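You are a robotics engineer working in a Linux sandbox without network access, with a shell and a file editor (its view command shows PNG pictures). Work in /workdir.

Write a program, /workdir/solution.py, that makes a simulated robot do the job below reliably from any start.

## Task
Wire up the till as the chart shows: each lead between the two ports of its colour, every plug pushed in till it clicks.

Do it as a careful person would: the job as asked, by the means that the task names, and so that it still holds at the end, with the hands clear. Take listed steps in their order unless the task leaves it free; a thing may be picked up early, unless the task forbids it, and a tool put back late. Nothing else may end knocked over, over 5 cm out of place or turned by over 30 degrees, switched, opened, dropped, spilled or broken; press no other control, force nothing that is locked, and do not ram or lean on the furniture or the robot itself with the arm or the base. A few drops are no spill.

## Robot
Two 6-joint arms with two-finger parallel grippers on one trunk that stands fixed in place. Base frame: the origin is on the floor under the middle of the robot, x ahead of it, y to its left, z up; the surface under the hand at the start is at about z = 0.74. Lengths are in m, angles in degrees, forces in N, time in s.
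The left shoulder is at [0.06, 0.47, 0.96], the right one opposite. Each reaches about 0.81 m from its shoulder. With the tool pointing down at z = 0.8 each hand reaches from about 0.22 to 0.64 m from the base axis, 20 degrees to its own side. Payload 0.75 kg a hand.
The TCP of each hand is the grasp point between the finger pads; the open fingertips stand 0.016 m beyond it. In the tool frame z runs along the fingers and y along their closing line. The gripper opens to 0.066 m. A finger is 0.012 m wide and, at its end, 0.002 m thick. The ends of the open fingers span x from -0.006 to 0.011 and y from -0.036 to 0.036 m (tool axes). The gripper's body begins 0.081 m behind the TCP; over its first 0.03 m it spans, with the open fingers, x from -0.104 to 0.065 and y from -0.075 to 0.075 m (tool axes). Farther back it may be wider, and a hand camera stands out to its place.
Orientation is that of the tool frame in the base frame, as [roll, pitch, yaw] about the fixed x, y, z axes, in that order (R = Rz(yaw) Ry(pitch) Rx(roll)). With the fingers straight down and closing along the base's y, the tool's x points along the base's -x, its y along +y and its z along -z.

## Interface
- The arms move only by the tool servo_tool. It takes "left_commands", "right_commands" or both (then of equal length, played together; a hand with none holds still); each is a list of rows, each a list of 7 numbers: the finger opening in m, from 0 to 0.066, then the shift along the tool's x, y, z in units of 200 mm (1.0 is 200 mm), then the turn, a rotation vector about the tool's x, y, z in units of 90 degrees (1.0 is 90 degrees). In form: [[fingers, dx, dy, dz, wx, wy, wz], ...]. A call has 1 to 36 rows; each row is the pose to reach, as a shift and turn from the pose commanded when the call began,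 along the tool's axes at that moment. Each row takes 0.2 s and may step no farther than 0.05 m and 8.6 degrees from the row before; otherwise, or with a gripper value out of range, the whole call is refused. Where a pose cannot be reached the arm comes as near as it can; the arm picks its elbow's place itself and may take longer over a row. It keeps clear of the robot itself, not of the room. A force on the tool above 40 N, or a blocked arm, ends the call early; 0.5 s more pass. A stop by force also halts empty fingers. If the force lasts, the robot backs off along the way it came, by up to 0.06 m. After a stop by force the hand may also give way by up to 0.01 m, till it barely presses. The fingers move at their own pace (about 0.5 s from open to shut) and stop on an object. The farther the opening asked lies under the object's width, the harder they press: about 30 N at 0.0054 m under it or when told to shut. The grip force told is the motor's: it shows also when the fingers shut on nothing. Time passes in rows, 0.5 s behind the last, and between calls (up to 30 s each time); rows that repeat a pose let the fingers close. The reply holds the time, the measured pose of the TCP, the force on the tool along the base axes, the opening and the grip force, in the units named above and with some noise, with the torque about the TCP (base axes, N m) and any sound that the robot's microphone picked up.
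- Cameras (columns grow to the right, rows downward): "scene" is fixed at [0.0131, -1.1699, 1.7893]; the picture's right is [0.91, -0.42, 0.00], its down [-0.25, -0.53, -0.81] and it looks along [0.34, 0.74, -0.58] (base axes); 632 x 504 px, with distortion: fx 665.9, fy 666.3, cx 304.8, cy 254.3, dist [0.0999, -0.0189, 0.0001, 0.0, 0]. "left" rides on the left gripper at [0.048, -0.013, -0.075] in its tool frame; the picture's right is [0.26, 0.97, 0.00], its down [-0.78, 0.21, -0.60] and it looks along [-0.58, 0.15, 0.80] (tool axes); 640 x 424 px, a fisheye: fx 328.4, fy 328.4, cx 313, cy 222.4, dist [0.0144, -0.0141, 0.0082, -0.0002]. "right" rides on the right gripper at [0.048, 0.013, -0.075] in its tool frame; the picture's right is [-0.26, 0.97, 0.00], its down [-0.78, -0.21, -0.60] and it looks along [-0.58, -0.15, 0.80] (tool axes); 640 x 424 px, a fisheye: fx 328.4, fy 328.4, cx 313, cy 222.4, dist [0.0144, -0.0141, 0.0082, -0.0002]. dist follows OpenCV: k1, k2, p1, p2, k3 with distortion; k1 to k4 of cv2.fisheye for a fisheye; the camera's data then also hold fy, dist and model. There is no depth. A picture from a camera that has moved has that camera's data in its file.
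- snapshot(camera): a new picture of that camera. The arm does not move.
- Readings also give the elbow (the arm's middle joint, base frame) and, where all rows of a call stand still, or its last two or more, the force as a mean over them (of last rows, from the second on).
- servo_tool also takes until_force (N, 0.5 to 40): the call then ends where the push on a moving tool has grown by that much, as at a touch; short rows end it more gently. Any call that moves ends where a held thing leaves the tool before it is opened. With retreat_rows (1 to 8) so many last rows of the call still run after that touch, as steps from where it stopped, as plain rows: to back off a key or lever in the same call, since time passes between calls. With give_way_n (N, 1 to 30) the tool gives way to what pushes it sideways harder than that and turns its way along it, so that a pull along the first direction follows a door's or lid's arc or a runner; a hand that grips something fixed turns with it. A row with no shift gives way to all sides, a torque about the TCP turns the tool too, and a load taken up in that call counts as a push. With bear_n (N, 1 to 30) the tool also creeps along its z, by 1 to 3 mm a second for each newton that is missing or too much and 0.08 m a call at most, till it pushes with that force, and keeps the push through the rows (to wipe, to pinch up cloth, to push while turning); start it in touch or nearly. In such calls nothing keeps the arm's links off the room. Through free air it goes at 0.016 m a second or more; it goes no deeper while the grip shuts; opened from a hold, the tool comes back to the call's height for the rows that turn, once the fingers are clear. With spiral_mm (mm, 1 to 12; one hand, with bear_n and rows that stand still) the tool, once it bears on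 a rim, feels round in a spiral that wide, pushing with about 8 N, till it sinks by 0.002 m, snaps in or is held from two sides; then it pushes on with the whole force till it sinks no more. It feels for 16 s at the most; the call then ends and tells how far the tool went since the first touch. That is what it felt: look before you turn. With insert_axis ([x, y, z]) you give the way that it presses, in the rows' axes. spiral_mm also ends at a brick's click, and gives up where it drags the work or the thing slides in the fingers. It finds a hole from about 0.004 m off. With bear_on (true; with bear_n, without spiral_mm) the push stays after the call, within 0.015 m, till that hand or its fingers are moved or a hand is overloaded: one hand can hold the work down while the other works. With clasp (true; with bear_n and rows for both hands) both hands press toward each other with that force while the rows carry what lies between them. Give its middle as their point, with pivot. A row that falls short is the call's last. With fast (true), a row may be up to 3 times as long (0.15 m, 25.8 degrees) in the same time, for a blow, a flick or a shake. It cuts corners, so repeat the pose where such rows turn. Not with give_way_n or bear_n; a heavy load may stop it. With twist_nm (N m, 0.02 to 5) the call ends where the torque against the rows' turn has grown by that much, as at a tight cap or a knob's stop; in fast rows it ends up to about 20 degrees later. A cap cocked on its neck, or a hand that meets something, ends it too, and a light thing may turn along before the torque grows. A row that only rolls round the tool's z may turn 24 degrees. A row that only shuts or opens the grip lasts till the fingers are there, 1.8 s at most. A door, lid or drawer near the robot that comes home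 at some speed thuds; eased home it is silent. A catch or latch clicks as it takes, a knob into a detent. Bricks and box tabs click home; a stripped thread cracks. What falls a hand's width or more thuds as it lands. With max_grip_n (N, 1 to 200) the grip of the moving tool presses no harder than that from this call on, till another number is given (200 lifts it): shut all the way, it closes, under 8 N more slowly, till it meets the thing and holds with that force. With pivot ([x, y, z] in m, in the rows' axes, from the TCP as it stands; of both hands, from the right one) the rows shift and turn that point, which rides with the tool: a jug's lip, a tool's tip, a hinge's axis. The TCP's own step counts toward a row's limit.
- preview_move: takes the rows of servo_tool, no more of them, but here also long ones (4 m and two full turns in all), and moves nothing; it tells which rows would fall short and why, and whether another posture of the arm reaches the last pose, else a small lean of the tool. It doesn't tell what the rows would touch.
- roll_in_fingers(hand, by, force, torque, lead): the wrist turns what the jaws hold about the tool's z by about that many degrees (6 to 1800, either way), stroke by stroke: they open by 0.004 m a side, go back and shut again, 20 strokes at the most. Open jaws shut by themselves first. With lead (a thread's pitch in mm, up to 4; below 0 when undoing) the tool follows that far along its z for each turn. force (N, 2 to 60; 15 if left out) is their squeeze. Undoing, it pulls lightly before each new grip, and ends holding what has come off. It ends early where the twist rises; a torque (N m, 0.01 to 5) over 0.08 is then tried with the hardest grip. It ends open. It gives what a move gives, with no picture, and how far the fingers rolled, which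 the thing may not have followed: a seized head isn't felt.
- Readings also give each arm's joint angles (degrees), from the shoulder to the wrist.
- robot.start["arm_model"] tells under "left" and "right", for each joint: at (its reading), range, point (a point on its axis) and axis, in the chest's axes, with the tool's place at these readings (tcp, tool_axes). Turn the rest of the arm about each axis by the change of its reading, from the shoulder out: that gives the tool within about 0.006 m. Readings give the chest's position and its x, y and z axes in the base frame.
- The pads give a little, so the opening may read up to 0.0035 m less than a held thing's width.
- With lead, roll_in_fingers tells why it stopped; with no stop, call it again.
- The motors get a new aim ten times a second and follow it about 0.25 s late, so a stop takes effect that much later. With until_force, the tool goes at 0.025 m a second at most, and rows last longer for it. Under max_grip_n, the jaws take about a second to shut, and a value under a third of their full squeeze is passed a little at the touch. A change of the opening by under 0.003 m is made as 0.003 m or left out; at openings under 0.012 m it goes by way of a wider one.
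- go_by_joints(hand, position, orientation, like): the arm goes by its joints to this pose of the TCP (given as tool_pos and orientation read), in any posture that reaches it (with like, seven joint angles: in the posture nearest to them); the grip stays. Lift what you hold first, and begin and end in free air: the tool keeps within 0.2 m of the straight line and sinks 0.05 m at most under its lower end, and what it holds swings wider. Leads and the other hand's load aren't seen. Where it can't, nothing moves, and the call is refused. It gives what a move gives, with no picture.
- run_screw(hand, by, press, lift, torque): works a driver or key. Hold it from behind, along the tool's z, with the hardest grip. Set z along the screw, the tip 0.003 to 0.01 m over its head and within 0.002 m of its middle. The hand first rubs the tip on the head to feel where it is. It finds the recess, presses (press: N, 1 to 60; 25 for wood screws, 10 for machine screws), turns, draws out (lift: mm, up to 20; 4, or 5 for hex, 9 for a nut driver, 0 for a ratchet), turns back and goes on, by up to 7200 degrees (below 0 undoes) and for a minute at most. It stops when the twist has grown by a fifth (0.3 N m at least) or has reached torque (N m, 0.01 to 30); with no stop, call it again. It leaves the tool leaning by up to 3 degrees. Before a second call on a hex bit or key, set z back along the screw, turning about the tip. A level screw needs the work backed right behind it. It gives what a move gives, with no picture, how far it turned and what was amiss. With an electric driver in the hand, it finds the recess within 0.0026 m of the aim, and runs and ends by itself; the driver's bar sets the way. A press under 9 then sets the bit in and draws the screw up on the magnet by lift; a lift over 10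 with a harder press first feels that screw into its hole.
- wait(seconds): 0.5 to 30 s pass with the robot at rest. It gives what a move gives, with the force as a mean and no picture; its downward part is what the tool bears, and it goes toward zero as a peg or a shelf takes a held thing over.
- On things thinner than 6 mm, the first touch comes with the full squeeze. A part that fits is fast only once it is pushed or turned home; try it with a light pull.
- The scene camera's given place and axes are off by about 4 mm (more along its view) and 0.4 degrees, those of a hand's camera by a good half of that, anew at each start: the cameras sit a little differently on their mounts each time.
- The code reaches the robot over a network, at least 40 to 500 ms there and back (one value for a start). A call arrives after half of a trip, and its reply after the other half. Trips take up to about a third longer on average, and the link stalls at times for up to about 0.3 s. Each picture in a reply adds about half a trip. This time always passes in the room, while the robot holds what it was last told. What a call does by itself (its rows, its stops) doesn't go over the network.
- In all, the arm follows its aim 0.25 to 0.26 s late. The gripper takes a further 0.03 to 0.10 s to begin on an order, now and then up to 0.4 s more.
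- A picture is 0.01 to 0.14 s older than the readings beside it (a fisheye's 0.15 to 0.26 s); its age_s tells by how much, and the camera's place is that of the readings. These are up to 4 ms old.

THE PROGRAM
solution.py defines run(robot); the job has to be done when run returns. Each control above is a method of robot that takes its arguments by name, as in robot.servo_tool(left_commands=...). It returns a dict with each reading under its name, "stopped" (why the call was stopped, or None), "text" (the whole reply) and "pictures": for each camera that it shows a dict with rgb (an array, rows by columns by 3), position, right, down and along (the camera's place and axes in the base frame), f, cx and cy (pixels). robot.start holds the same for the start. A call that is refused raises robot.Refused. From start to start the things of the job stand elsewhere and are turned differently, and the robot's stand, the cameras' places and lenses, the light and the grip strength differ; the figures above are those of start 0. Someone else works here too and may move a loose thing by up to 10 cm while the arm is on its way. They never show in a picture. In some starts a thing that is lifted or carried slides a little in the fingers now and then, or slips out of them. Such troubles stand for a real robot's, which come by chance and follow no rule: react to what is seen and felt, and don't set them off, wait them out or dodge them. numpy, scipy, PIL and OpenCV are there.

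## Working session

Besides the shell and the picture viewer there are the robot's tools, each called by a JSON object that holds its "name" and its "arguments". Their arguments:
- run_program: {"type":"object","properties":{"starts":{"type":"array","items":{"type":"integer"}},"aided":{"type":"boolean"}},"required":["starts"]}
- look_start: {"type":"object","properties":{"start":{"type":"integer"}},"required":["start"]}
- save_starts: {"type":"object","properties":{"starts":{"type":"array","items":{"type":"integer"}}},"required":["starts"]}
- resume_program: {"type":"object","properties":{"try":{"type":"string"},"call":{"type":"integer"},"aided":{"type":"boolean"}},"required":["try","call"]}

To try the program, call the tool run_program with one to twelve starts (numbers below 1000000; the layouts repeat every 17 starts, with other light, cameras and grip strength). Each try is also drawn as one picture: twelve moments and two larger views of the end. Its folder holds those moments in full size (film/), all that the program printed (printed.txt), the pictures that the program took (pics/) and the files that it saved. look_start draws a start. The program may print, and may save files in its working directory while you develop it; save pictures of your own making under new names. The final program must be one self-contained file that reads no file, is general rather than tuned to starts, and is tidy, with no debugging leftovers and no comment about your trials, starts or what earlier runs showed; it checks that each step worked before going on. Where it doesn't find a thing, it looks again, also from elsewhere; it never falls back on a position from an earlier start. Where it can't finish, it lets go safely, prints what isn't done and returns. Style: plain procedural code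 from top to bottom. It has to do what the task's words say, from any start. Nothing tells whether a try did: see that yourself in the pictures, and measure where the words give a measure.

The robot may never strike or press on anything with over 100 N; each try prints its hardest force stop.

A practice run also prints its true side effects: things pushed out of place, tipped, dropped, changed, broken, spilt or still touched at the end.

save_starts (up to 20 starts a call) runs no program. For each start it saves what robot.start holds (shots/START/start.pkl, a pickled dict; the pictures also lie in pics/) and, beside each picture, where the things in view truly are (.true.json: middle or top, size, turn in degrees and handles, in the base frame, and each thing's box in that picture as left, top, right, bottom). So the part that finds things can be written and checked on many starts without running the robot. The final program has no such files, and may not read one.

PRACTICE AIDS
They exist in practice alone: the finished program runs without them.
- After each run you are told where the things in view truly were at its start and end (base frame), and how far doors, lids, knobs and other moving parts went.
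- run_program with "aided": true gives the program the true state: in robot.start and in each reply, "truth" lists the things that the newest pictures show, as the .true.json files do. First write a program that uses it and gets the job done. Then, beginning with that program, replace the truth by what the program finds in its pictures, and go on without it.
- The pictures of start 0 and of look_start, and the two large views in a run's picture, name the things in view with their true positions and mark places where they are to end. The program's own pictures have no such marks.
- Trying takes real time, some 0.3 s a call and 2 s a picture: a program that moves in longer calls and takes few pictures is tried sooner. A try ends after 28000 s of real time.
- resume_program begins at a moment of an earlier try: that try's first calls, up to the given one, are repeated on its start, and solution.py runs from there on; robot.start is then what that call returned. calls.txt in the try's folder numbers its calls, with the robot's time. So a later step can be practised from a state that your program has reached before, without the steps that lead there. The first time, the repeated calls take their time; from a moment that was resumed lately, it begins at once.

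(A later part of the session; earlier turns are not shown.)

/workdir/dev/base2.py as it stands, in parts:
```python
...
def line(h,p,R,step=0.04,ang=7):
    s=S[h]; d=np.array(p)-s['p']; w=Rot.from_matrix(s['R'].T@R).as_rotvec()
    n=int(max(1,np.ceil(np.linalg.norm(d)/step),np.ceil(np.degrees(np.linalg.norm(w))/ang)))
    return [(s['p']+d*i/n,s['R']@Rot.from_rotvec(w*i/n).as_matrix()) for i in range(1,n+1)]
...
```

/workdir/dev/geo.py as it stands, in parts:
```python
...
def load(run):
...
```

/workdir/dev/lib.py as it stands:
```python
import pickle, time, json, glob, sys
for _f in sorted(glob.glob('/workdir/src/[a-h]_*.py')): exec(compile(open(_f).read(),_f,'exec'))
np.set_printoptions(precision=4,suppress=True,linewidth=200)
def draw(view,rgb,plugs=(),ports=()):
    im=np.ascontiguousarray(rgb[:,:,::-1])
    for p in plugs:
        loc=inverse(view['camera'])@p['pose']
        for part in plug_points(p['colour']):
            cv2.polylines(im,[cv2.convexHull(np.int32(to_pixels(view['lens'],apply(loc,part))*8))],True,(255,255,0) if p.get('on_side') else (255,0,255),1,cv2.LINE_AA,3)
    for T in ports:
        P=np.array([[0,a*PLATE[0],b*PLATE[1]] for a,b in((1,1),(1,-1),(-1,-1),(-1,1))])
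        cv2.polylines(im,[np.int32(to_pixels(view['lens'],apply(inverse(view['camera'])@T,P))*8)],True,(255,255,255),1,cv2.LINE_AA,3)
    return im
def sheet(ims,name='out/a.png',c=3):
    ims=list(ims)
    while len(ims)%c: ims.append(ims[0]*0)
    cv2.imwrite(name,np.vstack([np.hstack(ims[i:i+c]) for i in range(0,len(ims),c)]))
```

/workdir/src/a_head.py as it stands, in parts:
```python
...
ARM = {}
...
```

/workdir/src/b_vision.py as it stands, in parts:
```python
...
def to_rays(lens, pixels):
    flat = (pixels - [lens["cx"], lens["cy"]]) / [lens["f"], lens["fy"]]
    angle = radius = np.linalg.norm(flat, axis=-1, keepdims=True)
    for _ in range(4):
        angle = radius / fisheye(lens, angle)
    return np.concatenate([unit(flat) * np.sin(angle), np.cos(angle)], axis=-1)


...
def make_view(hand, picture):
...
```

```bash
cd /workdir && cat runs/010_start0/printed.txt | sed 's/  */ /g'
```

```text
H [-2.8 0.6 13.4] [ 179.9 -19. -179.5] 0.051 Q [431.7 201. 786.4] [-0.6 -0. -1.6] S [493.3 199.2 786.2] [-0.1 0.1 -0.9] 0.096 [('yellow p', [0.429, 0.202, 0.786], -91.0, 89), ('receipt ', [0.582, 0.152, 0.807], -90.0, 0)]
H [-2.4 0.8 12.8] [ 179.9 -19.2 -179.5] 0.065 Q [444.5 199.7 787.7] [-0.1 -0.1 -0.7] S [492.9 199.4 786.4] [-0.3 0.3 -1.8] 0.084 [('yellow p', [0.443, 0.201, 0.787], -90.0, 89), ('receipt ', [0.582, 0.152, 0.807], -90.0, 0)]
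OFF 0 0 [-15.4 -0.5 0.3][0. 0. 0.] [-10.5 -0.3 -0.2][0. 0. 0.] [-8. 0.7 0. ][0. 0. 0.] [-5.6 -0.3 0.7][0. 0. 0.] [-2.5 -0.2 0. ][0. 0. 0.] [-1. -0.6 0.1][-0. -0. 1.] [-0. 0.5 -0.3][ 1. -1. 1.] [ 2.2 0.5 -0.6][ 1. -0. 0.] [ 3.3 0. -0.3][ 0. -0. 0.] [ 3.7 -0.1 -0.2][-1. 1. 1.] [ 4.4 0.2 -0.3][-2. 1. 1.] [ 5.6 0.1 -0.5][-4. 2. 2.]
 [('yellow p', [0.469, 0.202, 0.786], -91.0, 88), ('receipt ', [0.582, 0.152, 0.807], -90.0, 0)]
H [-2.6 0.5 12.8] [ 179.8 -19.3 -179.4] 0.065 Q [444.9 200. 787.3] [-0.4 0.3 -2. ] S [493.3 199.4 786.2] [-0.2 0.3 -1.1] 0.091 [('yellow p', [0.443, 0.202, 0.787], -92.0, 89), ('receipt ', [0.582, 0.152, 0.807], -90.0, 0)]
OFF 0.8 0 [-15.3 0.6 0.3][0. 0. 0.] [-11. 0.6 -0.3][0. 0. 0.] [-7.9 0.5 0.3][0. 0. 0.] [-5.8 0.8 -0.1][0. 0. 0.] [-1.7 1.1 0.5][0. 0. 0.] [-1.6 1. -0.4][0. 0. 0.] [-0. 0.7 -0.2][-0. -0. -0.] [ 1.9 1.3 -0.3][-1. -0. -0.] [ 3.2 0.7 -0.1][-1. -0. -1.] [4.1 0.2 0. ][-2. 0. 0.] [ 4.5 0. -0. ][-3. -0. 1.] [5.1 0.1 0.1][-3. -0. 0.] [5.7 0. 0.1][-3. -2. 2.]
 [('yellow p', [0.469, 0.201, 0.785], -91.0, 89), ('receipt ', [0.582, 0.152, 0.807], -90.0, 0)]
H [-2.5 0.7 12.8] [ 179.7 -19.3 -179.5] 0.064 Q [444.6 200.3 786.7] [-0.3 0.3 -1.2] S [493.3 199.3 786.2] [-0.2 0.2 -1.2] 0.083 [('yellow p', [0.443, 0.202, 0.786], -91.0, 89), ('receipt ', [0.582, 0.152, 0.807], -90.0, 0)]
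OFF -0.8 0 [-15.7 -1. 0.3][0. 0. 0.] [-11.1 0.3 -0.3][0. 0. 0.] [-5.4 -1.4 0.2][0. 0. 0.] [-2.8 -0.2 -0.7][0. 0. 0.] [-1.7 -0.2 0.6][0. 0. 0.] [-0.3 -0.8 -0.4][-0. 0. 0.] [ 1.2 -1.3 -0.4][-0. 0. -0.] [ 3. -0.2 -0.2][-0. 1. 1.] [ 3.4 -0.1 -0. ][-1. 1. 0.] [ 4. -0.1 -0.2][-3. 2. 2.] [ 5.3 0.3 -0.1][-4. 3. 2.] [ 7.2 0. -0.1][-5. 4. 2.]
 [('yellow p', [0.471, 0.201, 0.786], -90.0, 89), ('receipt ', [0.582, 0.152, 0.807], -90.0, 0)]
H [-2.2 0.8 12.7] [ 179.8 -19.4 -179.6] 0.064 Q [443.9 198.5 786.6] [-0.1 0.4 -0.9] S [493.3 199.3 786.1] [-0.1 0.1 -0.3] 0.094 [('yellow p', [0.442, 0.2, 0.786], -91.0, 89), ('receipt ', [0.582, 0.152, 0.807], -90.0, 0)]
OFF 0 0.8 [-16.2 0.8 1. ][0. 0. 0.] [-10.7 -0.4 0.6][0. 0. 0.] [-8.7 -0.2 1.1][0. 0. 0.] [-5.3 0.1 0.6][0. 0. 0.] [-3.5 -0.8 0.7][0. 0. 0.] [-2.2 0.2 0.7][0. 0. 0.] [-0.7 0.2 0.8][-0. 0. -0.] [0.8 0. 1.2][-0. 0. -0.] [ 2.4 -0.4 0.9][-1. 1. -1.] [3.3 0.2 0.4][-1. 1. -0.] [4.3 0.1 0.3][-4. 2. 1.] [4.7 0.2 0.3][-4. 2. 1.] [5.8 0.4 0.5][-5. 3. 2.]
 [('yellow p', [0.469, 0.201, 0.786], -90.0, 88), ('receipt ', [0.582, 0.152, 0.807], -90.0, 0)]
H [-2.1 0.6 12.6] [ 179.7 -20.2 -179.5] 0.066 Q [444.9 199. 787.8] [-0.1 0.8 -0.5] S [493. 199.3 786.3] [-0.2 0.3 -1.3] 0.089 [('yellow p', [0.444, 0.201, 0.787], -90.0, 88), ('receipt ', [0.582, 0.152, 0.807], -90.0, 0)]
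OFF 0 -0.8 [-15.3 -0.5 -0.3][0. 0. 0.] [-10.4 -0.7 -0.7][0. 0. 0.] [-7.7 -1.2 -0.4][0. 0. 0.] [-5.7 0.6 -0.9][0. 0. 0.] [-2.7 0.2 -0.6][0. 0. 0.] [-1.2 0.2 -1.6][0. 0. 0.] [ 0.1 -0.2 -1.4][-1. 0. 0.] [ 2. 0.4 -0.5][-0. 0. 0.] [ 3.1 -0.1 -0.3][-0. 0. 0.] [ 4.2 0.3 -0.6][-3. 2. 2.] [ 5.2 0.1 -0.4][-4. 2. 4.] [ 6.9 0.2 -0.2][-4. 2. 3.]
 [('yellow p', [0.471, 0.202, 0.785], -91.0, 89), ('receipt ', [0.582, 0.152, 0.807], -90.0, 0)]
H [-2.5 0.5 12.9] [ 179.8 -19.7 -179.7] 0.064 Q [445.7 199. 786.7] [-0.3 -0.3 -1.4] S [492.9 199.1 786.2] [-0.2 0.2 -1.1] 0.092 [('yellow p', [0.444, 0.201, 0.786], -91.0, 89), ('receipt ', [0.582, 0.152, 0.807], -90.0, 0)]
OFF 1.5 0 [-15. 1.4 -0.3][0. 0. 0.] [-9.3 1.1 0.1][0. 0. 0.] [-8.3 2.4 -0.8][0. 0. 0.] [-5. 1.7 -0.5][0. 0. 0.] [-2.6 0.8 1.4][0. 0. 0.] [-0.8 1.9 -0.6][ 0. -0. 0.] [ 0.9 1.1 -0.1][ 0. -0. -0.] [ 2.3 0.9 -0.2][ 0. -0. -0.] [ 3.8 0.8 -0. ][ 0. -1. 0.] [4.4 0.6 0.1][-1. -0. 1.] [5. 0.8 0. ][-2. 0. 1.] [ 5.4 0.7 -0.1][-2. -1. 1.] [ 6.6 0.4 -0.1][-4. -0. 2.]
 [('yellow p', [0.469, 0.202, 0.785], -91.0, 89), ('receipt ', [0.582, 0.152, 0.807], -90.0, 0)]
H [-2.2 0.3 12.8] [ 179.9 -19.6 -179.6] 0.065 Q [445. 200.4 787.3] [-0.5 -0. -1.1] S [492.2 198.9 786.5] [-0.2 0.2 -1.3] 0.079 [('yellow p', [0.443, 0.202, 0.787], -91.0, 89), ('receipt ', [0.582, 0.152, 0.807], -90.0, 0)]
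OFF -1.5 0 [-15.3 -0.4 -0.1][0. 0. 0.] [-10.2 -2.3 0.6][0. 0. 0.] [-8.1 -0.9 -0.4][0. 0. 0.] [-5.2 -1.7 0.4][0. 0. 0.] [-2.4 -1.5 -0.4][0. 0. 0.] [-1.9 -1.6 -0.2][0. 0. 0.] [ 0.2 -1. 0. ][-1. 1. -0.] [ 1.7 -1.5 -0.1][-1. 1. -0.] [ 1.9 -1.9 -0.7][-3. 1. 1.] [ 2. -2. -0.9][-5. 2. 1.] [ 1.9 -2.3 -1.2][-6. 1. 1.] [ 2. -2.3 -1.3][-7. 2. 1.]
 [('yellow p', [0.465, 0.199, 0.785], -91.0, 88), ('receipt ', [0.582, 0.152, 0.807], -90.0, 0)]
H [-2.1 0.5 12.7] [ 179.8 -19.8 -179.5] 0.065 Q [444.9 198.4 787.2] [-0. 0.5 -1.2] S [492.4 199.1 786.4] [-0.2 0.2 -1.1] 0.092 [('yellow p', [0.443, 0.2, 0.787], -91.0, 89), ('receipt ', [0.582, 0.152, 0.807], -90.0, 0)]
OFF 0 1.5 [-15.7 0.5 1.3][0. 0. 0.] [-10.4 -1.3 0.8][0. 0. 0.] [-7.6 0.1 1.6][0. 0. 0.] [-4.9 -1.3 2.2][0. 0. 0.] [-2.2 -0.2 1.6][0. 0. 0.] [-1.1 1. 1.2][0. 0. 0.] [0.9 0.1 1.3][-0. 1. -0.] [ 2.6 -0.3 1.4][-1. 1. -0.] [ 3.8 -0.1 0.6][-1. 1. -0.] [4.1 0. 0.6][-2. 1. -1.] [ 4.6 -0. 0.8][-3. 2. -1.] [5.4 0.1 0.8][-3. 2. -1.] [6.8 0.3 0.5][-5. 3. 0.]
 [('yellow p', [0.469, 0.201, 0.786], -91.0, 87), ('receipt ', [0.582, 0.152, 0.807], -90.0, 0)]
H [-2.5 0.5 13.4] [ 179.9 -16.9 -179.5] 0.067 Q [445.3 198.4 788. ] [-0.4 -2.6 -1.2] S [493.8 199.1 786.1] [-0. 0. 0.] 0.084 [('yellow p', [0.443, 0.2, 0.788], -91.0, 91), ('receipt ', [0.582, 0.152, 0.807], -90.0, 0)]
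OFF 0 -1.5 [-16. -0.2 -0.5][0. 0. 0.] [-11.8 0.4 -0.7][0. 0. 0.] [-6. 0.2 -1.6][0. 0. 0.] [-4.4 -0.3 -1.5][0. 0. 0.] [-1.1 -0.1 -1.7][0. 0. 0.] [ 0.4 -0.4 -1.4][ 0. 0. -0.] [ 2.4 0.5 -1.4][-0. 0. 0.] [ 3.6 0.1 -1.4][-0. 0. 1.] [ 3.9 0.2 -1.4][-2. 1. 2.] [ 4.6 0. -1.5][-4. 2. 2.] [ 6.3 0.2 -1.4][-4. 1. 3.]
 [('yellow p', [0.47, 0.201, 0.784], -89.0, 91), ('receipt ', [0.582, 0.152, 0.807], -90.0, 0)]
H [-2.4 0.5 13.5] [-179.7 -14.2 -179.6] 0.071 Q [445.5 197.9 784.6] [ 0.2 -2.5 0.3] S [493.6 199.2 785.9] [-0. -0. -0.] 0.107 [('yellow p', [0.444, 0.2, 0.784], -90.0, 91), ('receipt ', [0.582, 0.152, 0.807], -90.0, 0)]
OFF 0 0 [-14.6 0.1 0.6][0. 0. 0.] [-10. -0.7 -0.1][0. 0. 0.] [-8.4 -0.1 -0.1][0. 0. 0.] [-5.2 0.4 0. ][0. 0. 0.] [-3.1 0.2 0.3][0. 0. 0.] [-1.3 0.1 0.3][0. 0. 0.] [ 0. -0.2 -0.5][-0. -0. -0.] [ 2. -0.5 -0. ][ 0. -0. -0.] [ 3.2 -0.2 -0.1][-1. -0. 0.] [ 3.5 -0.1 -0.1][-2. 1. 1.] [ 4.5 0. -0.1][-3. 1. 2.] [ 5.8 -0.1 -0.2][-5. 2. 3.]
 [('yellow p', [0.47, 0.201, 0.786], -90.0, 88), ('receipt ', [0.582, 0.152, 0.807], -90.0, 0)]
H [-2.4 0.6 13.3] [-179.8 -14.3 -179.6] 0.07 Q [446. 197.7 786.7] [-0.2 0.4 -0. ] S [493.4 199.2 786.2] [-0. -0. -0.1] 0.106 [('yellow p', [0.444, 0.199, 0.786], -90.0, 88), ('receipt ', [0.582, 0.152, 0.807], -90.0, 0)]
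```

```bash
cd /workdir && python - <<'EOF'
import cv2,numpy as np
ims=[]
for f in ('037','062'):
    im=cv2.imread(f'/workdir/runs/007_start0/pics/{f}_left.png'); im=np.uint8(255*(im/255)**0.5); im=cv2.resize(im,None,fx=2,fy=2)
    for x in range(0,640,50): cv2.line(im,(2*x,0),(2*x,848),(0,255,0),1); cv2.putText(im,str(x),(2*x+2,14),0,0.5,(0,0,255),1)
    for y in range(0,424,50): cv2.line(im,(0,2*y),(1280,2*y),(0,255,0),1); cv2.putText(im,str(y),(2,2*y+14),0,0.5,(0,0,255),1)
    ims.append(im)
cv2.imwrite('/workdir/out/a.png',np.vstack(ims))
EOF
```

```text
(no output)
```

View /workdir/out/a.png

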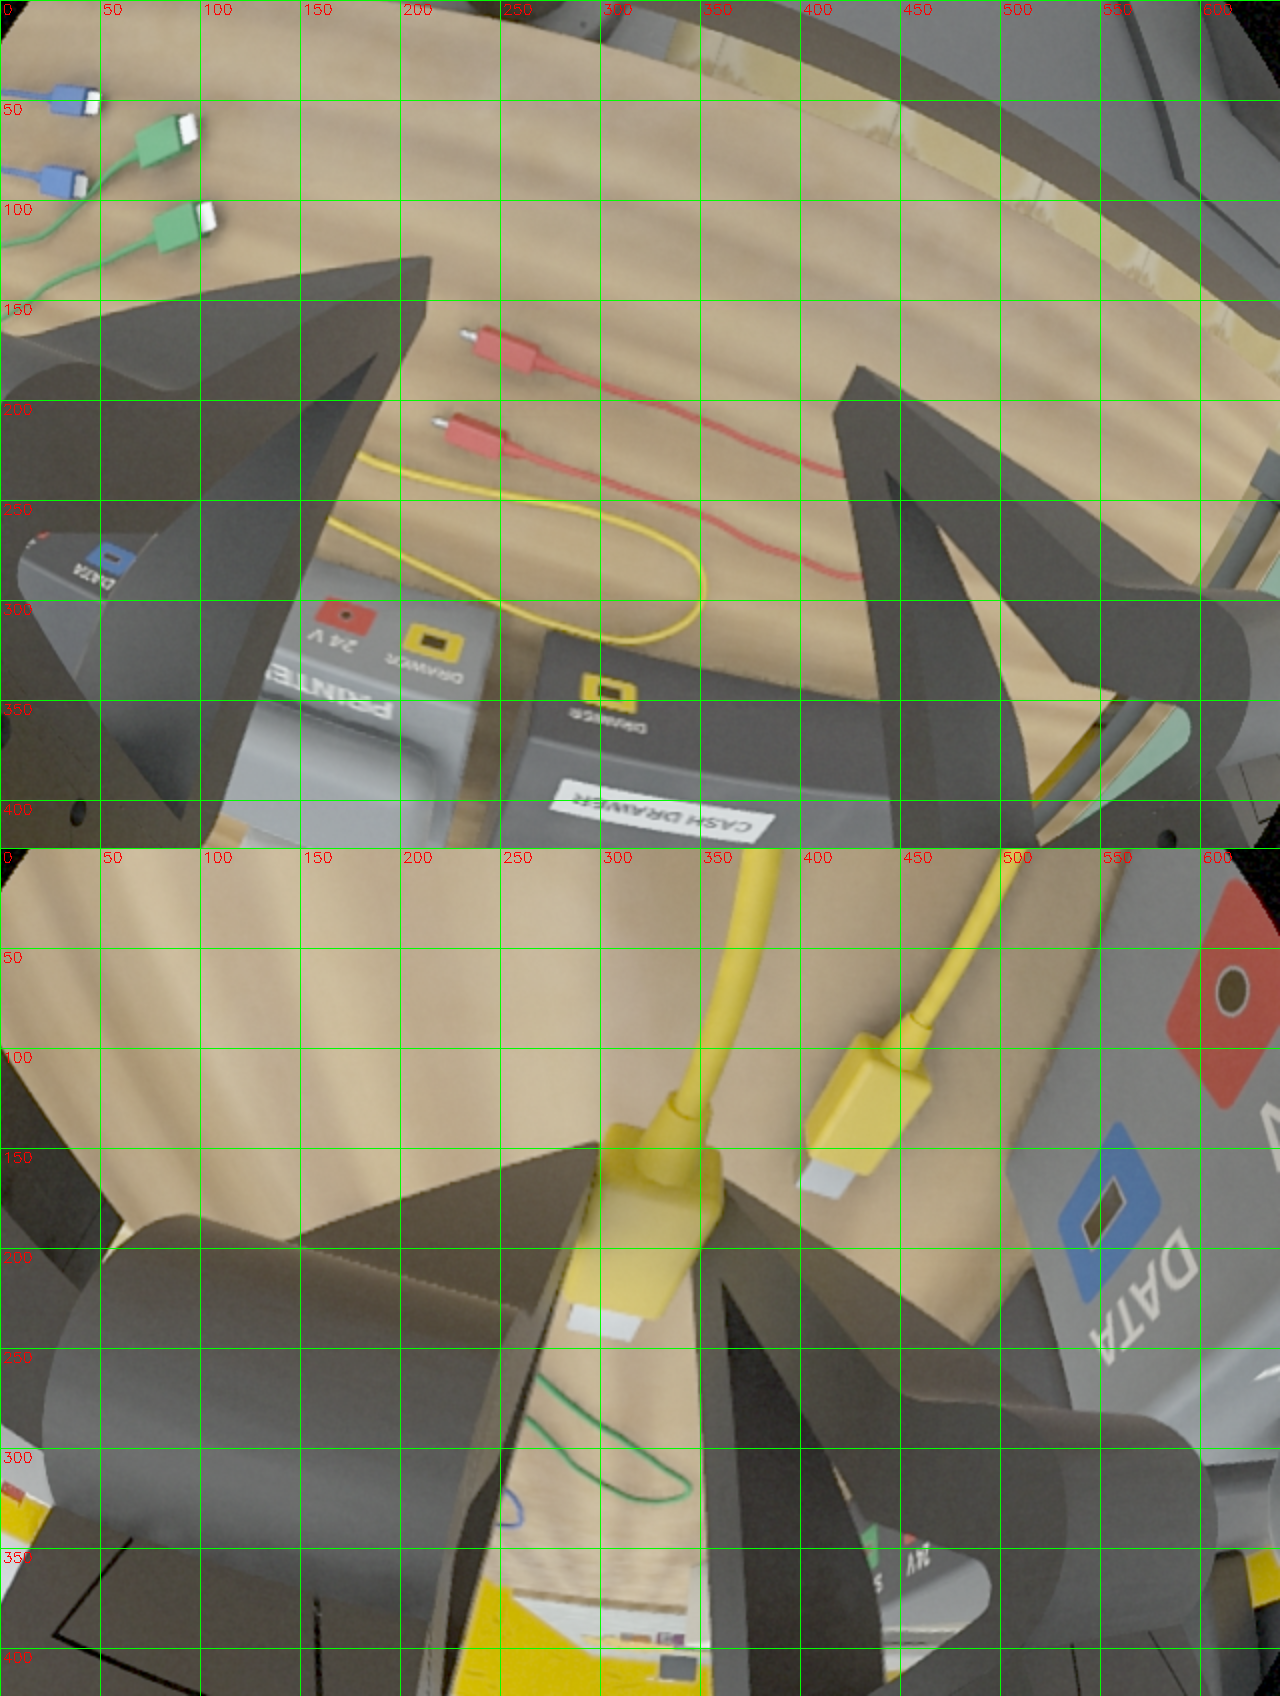

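```bash
cd /workdir && cat > dev/t17.py <<'EOF'
exec(open('dev/lib.py').read())
L=pickle.load(open('runs/007_start0/log.pkl','rb')); ARM.update(L[-1]['arm']); h='left'
p=L[28]['pictures'][h]; v=make_view(h,p); M=ARM[h]['mount']; print(M)
def on(px,y): r=M[:3,:3]@to_rays(v['lens'],np.array(px,float)); return (M[:3,3]+r*(y-M[1,3])/r[1])*1000
for px in [(429,183),(417,207),(480,232),(545,285),(600,298),(622,335),(600,385),(432,300),(446,424),(443,236),(520,420)]: print('open R inner',px,on(px,0.033).round(1))
for px in [(215,129),(213,157),(150,297),(102,424),(90,192)]: print('open L inner',px,on(px,-0.033).round(1))
for px in [(361,166),(450,270),(510,288),(532,330)]: print('shut R inner',px,on(px,0.008).round(1))
def onx(px,ax,val): r=M[:3,:3]@to_rays(v['lens'],np.array(px,float)); return (M[:3,3]+r*(val-M[ax,3])/r[ax])*1000
for px in [(607,340),(570,285),(487,247)]: print('shut R outer',px,onx(px,0,0.026).round(1),onx(px,0,0.02).round(1))
for px in [(22,290),(90,184),(143,196)]: print('shut L outer',px,onx(px,0,0.026).round(1),onx(px,0,0.02).round(1))
C=v['camera']
def tab(px,z=0.74): r=C[:3,:3]@to_rays(v['lens'],np.array(px,float)); return (C[:3,3]+r*(z-C[2,3])/r[2])
for px in [(335,35),(450,85),(600,195)]: print('table edge',tab(px))
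for px in [(380,0),(500,70),(640,170)]: print('deck lower',tab(px),tab(px,0.70))
for px in [(435,0),(550,75),(640,140)]: print('deck upper',tab(px),tab(px,0.80))
EOF
python dev/t17.py
```

```text
[[ 0.2573 -0.7769 -0.5747  0.0477]
 [ 0.9663  0.2062  0.1538 -0.0131]
 [-0.001  -0.5949  0.8038 -0.0747]
 [ 0.      0.      0.      1.    ]]
open R inner (429, 183) [11.4 33.   8.8]
open R inner (417, 207) [ 2.3 33.   8.8]
open R inner (480, 232) [ 17.5  33.  -22.8]
open R inner (545, 285) [ 23.9  33.  -45. ]
open R inner (600, 298) [ 30.8  33.  -54.4]
open R inner (622, 335) [ 30.7  33.  -61. ]
open R inner (600, 385) [ 24.2  33.  -64.7]
open R inner (432, 300) [ -5.8  33.  -22.5]
open R inner (446, 424) [-12.7  33.  -53.7]
open R inner (443, 236) [  6.9  33.  -11.3]
open R inner (520, 420) [  7.9  33.  -61.8]
open L inner (215, 129) [  8.5 -33.   16.7]
open L inner (213, 157) [ -2.3 -33.   19. ]
open L inner (150, 297) [ -7.8 -33.  -34.8]
open L inner (102, 424) [ -7.5 -33.  -63.1]
open L inner (90, 192) [ 26.3 -33.  -48. ]
shut R inner (361, 166) [15.3  8.  -1.3]
shut R inner (450, 270) [ 27.8   8.  -50.3]
shut R inner (510, 288) [ 33.7   8.  -58.5]
shut R inner (532, 330) [ 33.8   8.  -63.1]
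shut R outer (607, 340) [ 26.   38.6 -58.2] [ 20.   52.8 -53.7]
shut R outer (570, 285) [ 26.   37.1 -46.5] [ 20.   51.  -38.7]
shut R outer (487, 247) [ 26.   19.6 -41.2] [ 20.   28.6 -31.9]
shut L outer (22, 290) [ 26.  -32.3 -62.3] [ 20.  -37.5 -58.9]
shut L outer (90, 184) [ 26.  -34.2 -46.1] [ 20.  -40.1 -38.2]
shut L outer (143, 196) [ 26.  -26.9 -46.2] [ 20.  -30.7 -38.3]
table edge [0.1964 0.235  0.74  ]
table edge [0.2021 0.3504 0.74  ]
table edge [0.2291 0.608  0.74  ]
deck lower [0.1507 0.263  0.74  ] [0.1379 0.2668 0.7   ]
deck lower [0.1652 0.3958 0.74  ] [0.1543 0.4172 0.7   ]
deck lower [0.1661 0.675  0.74  ] [0.1554 0.7334 0.7   ]
deck upper [0.1294 0.3107 0.74  ] [0.1527 0.2955 0.8   ]
deck upper [0.1401 0.4565 0.74  ] [0.1613 0.4123 0.8   ]
deck upper [0.1317 0.6484 0.74  ] [0.1546 0.566  0.8   ]
```

```bash
cd /workdir && python - <<'EOF'
import cv2,numpy as np
ims=[]
for s in (14,2,10,5):
    a=cv2.imread(f'/workdir/shots/{s}/pics/000_scene.png'); a=cv2.resize(a[130:504,60:560],None,fx=1.9,fy=1.9,interpolation=cv2.INTER_CUBIC); ims.append(np.uint8(255*(a/255)**0.7))
cv2.imwrite('/workdir/out/a.png',np.vstack([np.hstack(ims[:2]),np.hstack(ims[2:])]))
EOF
```

```text
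(no output)
```

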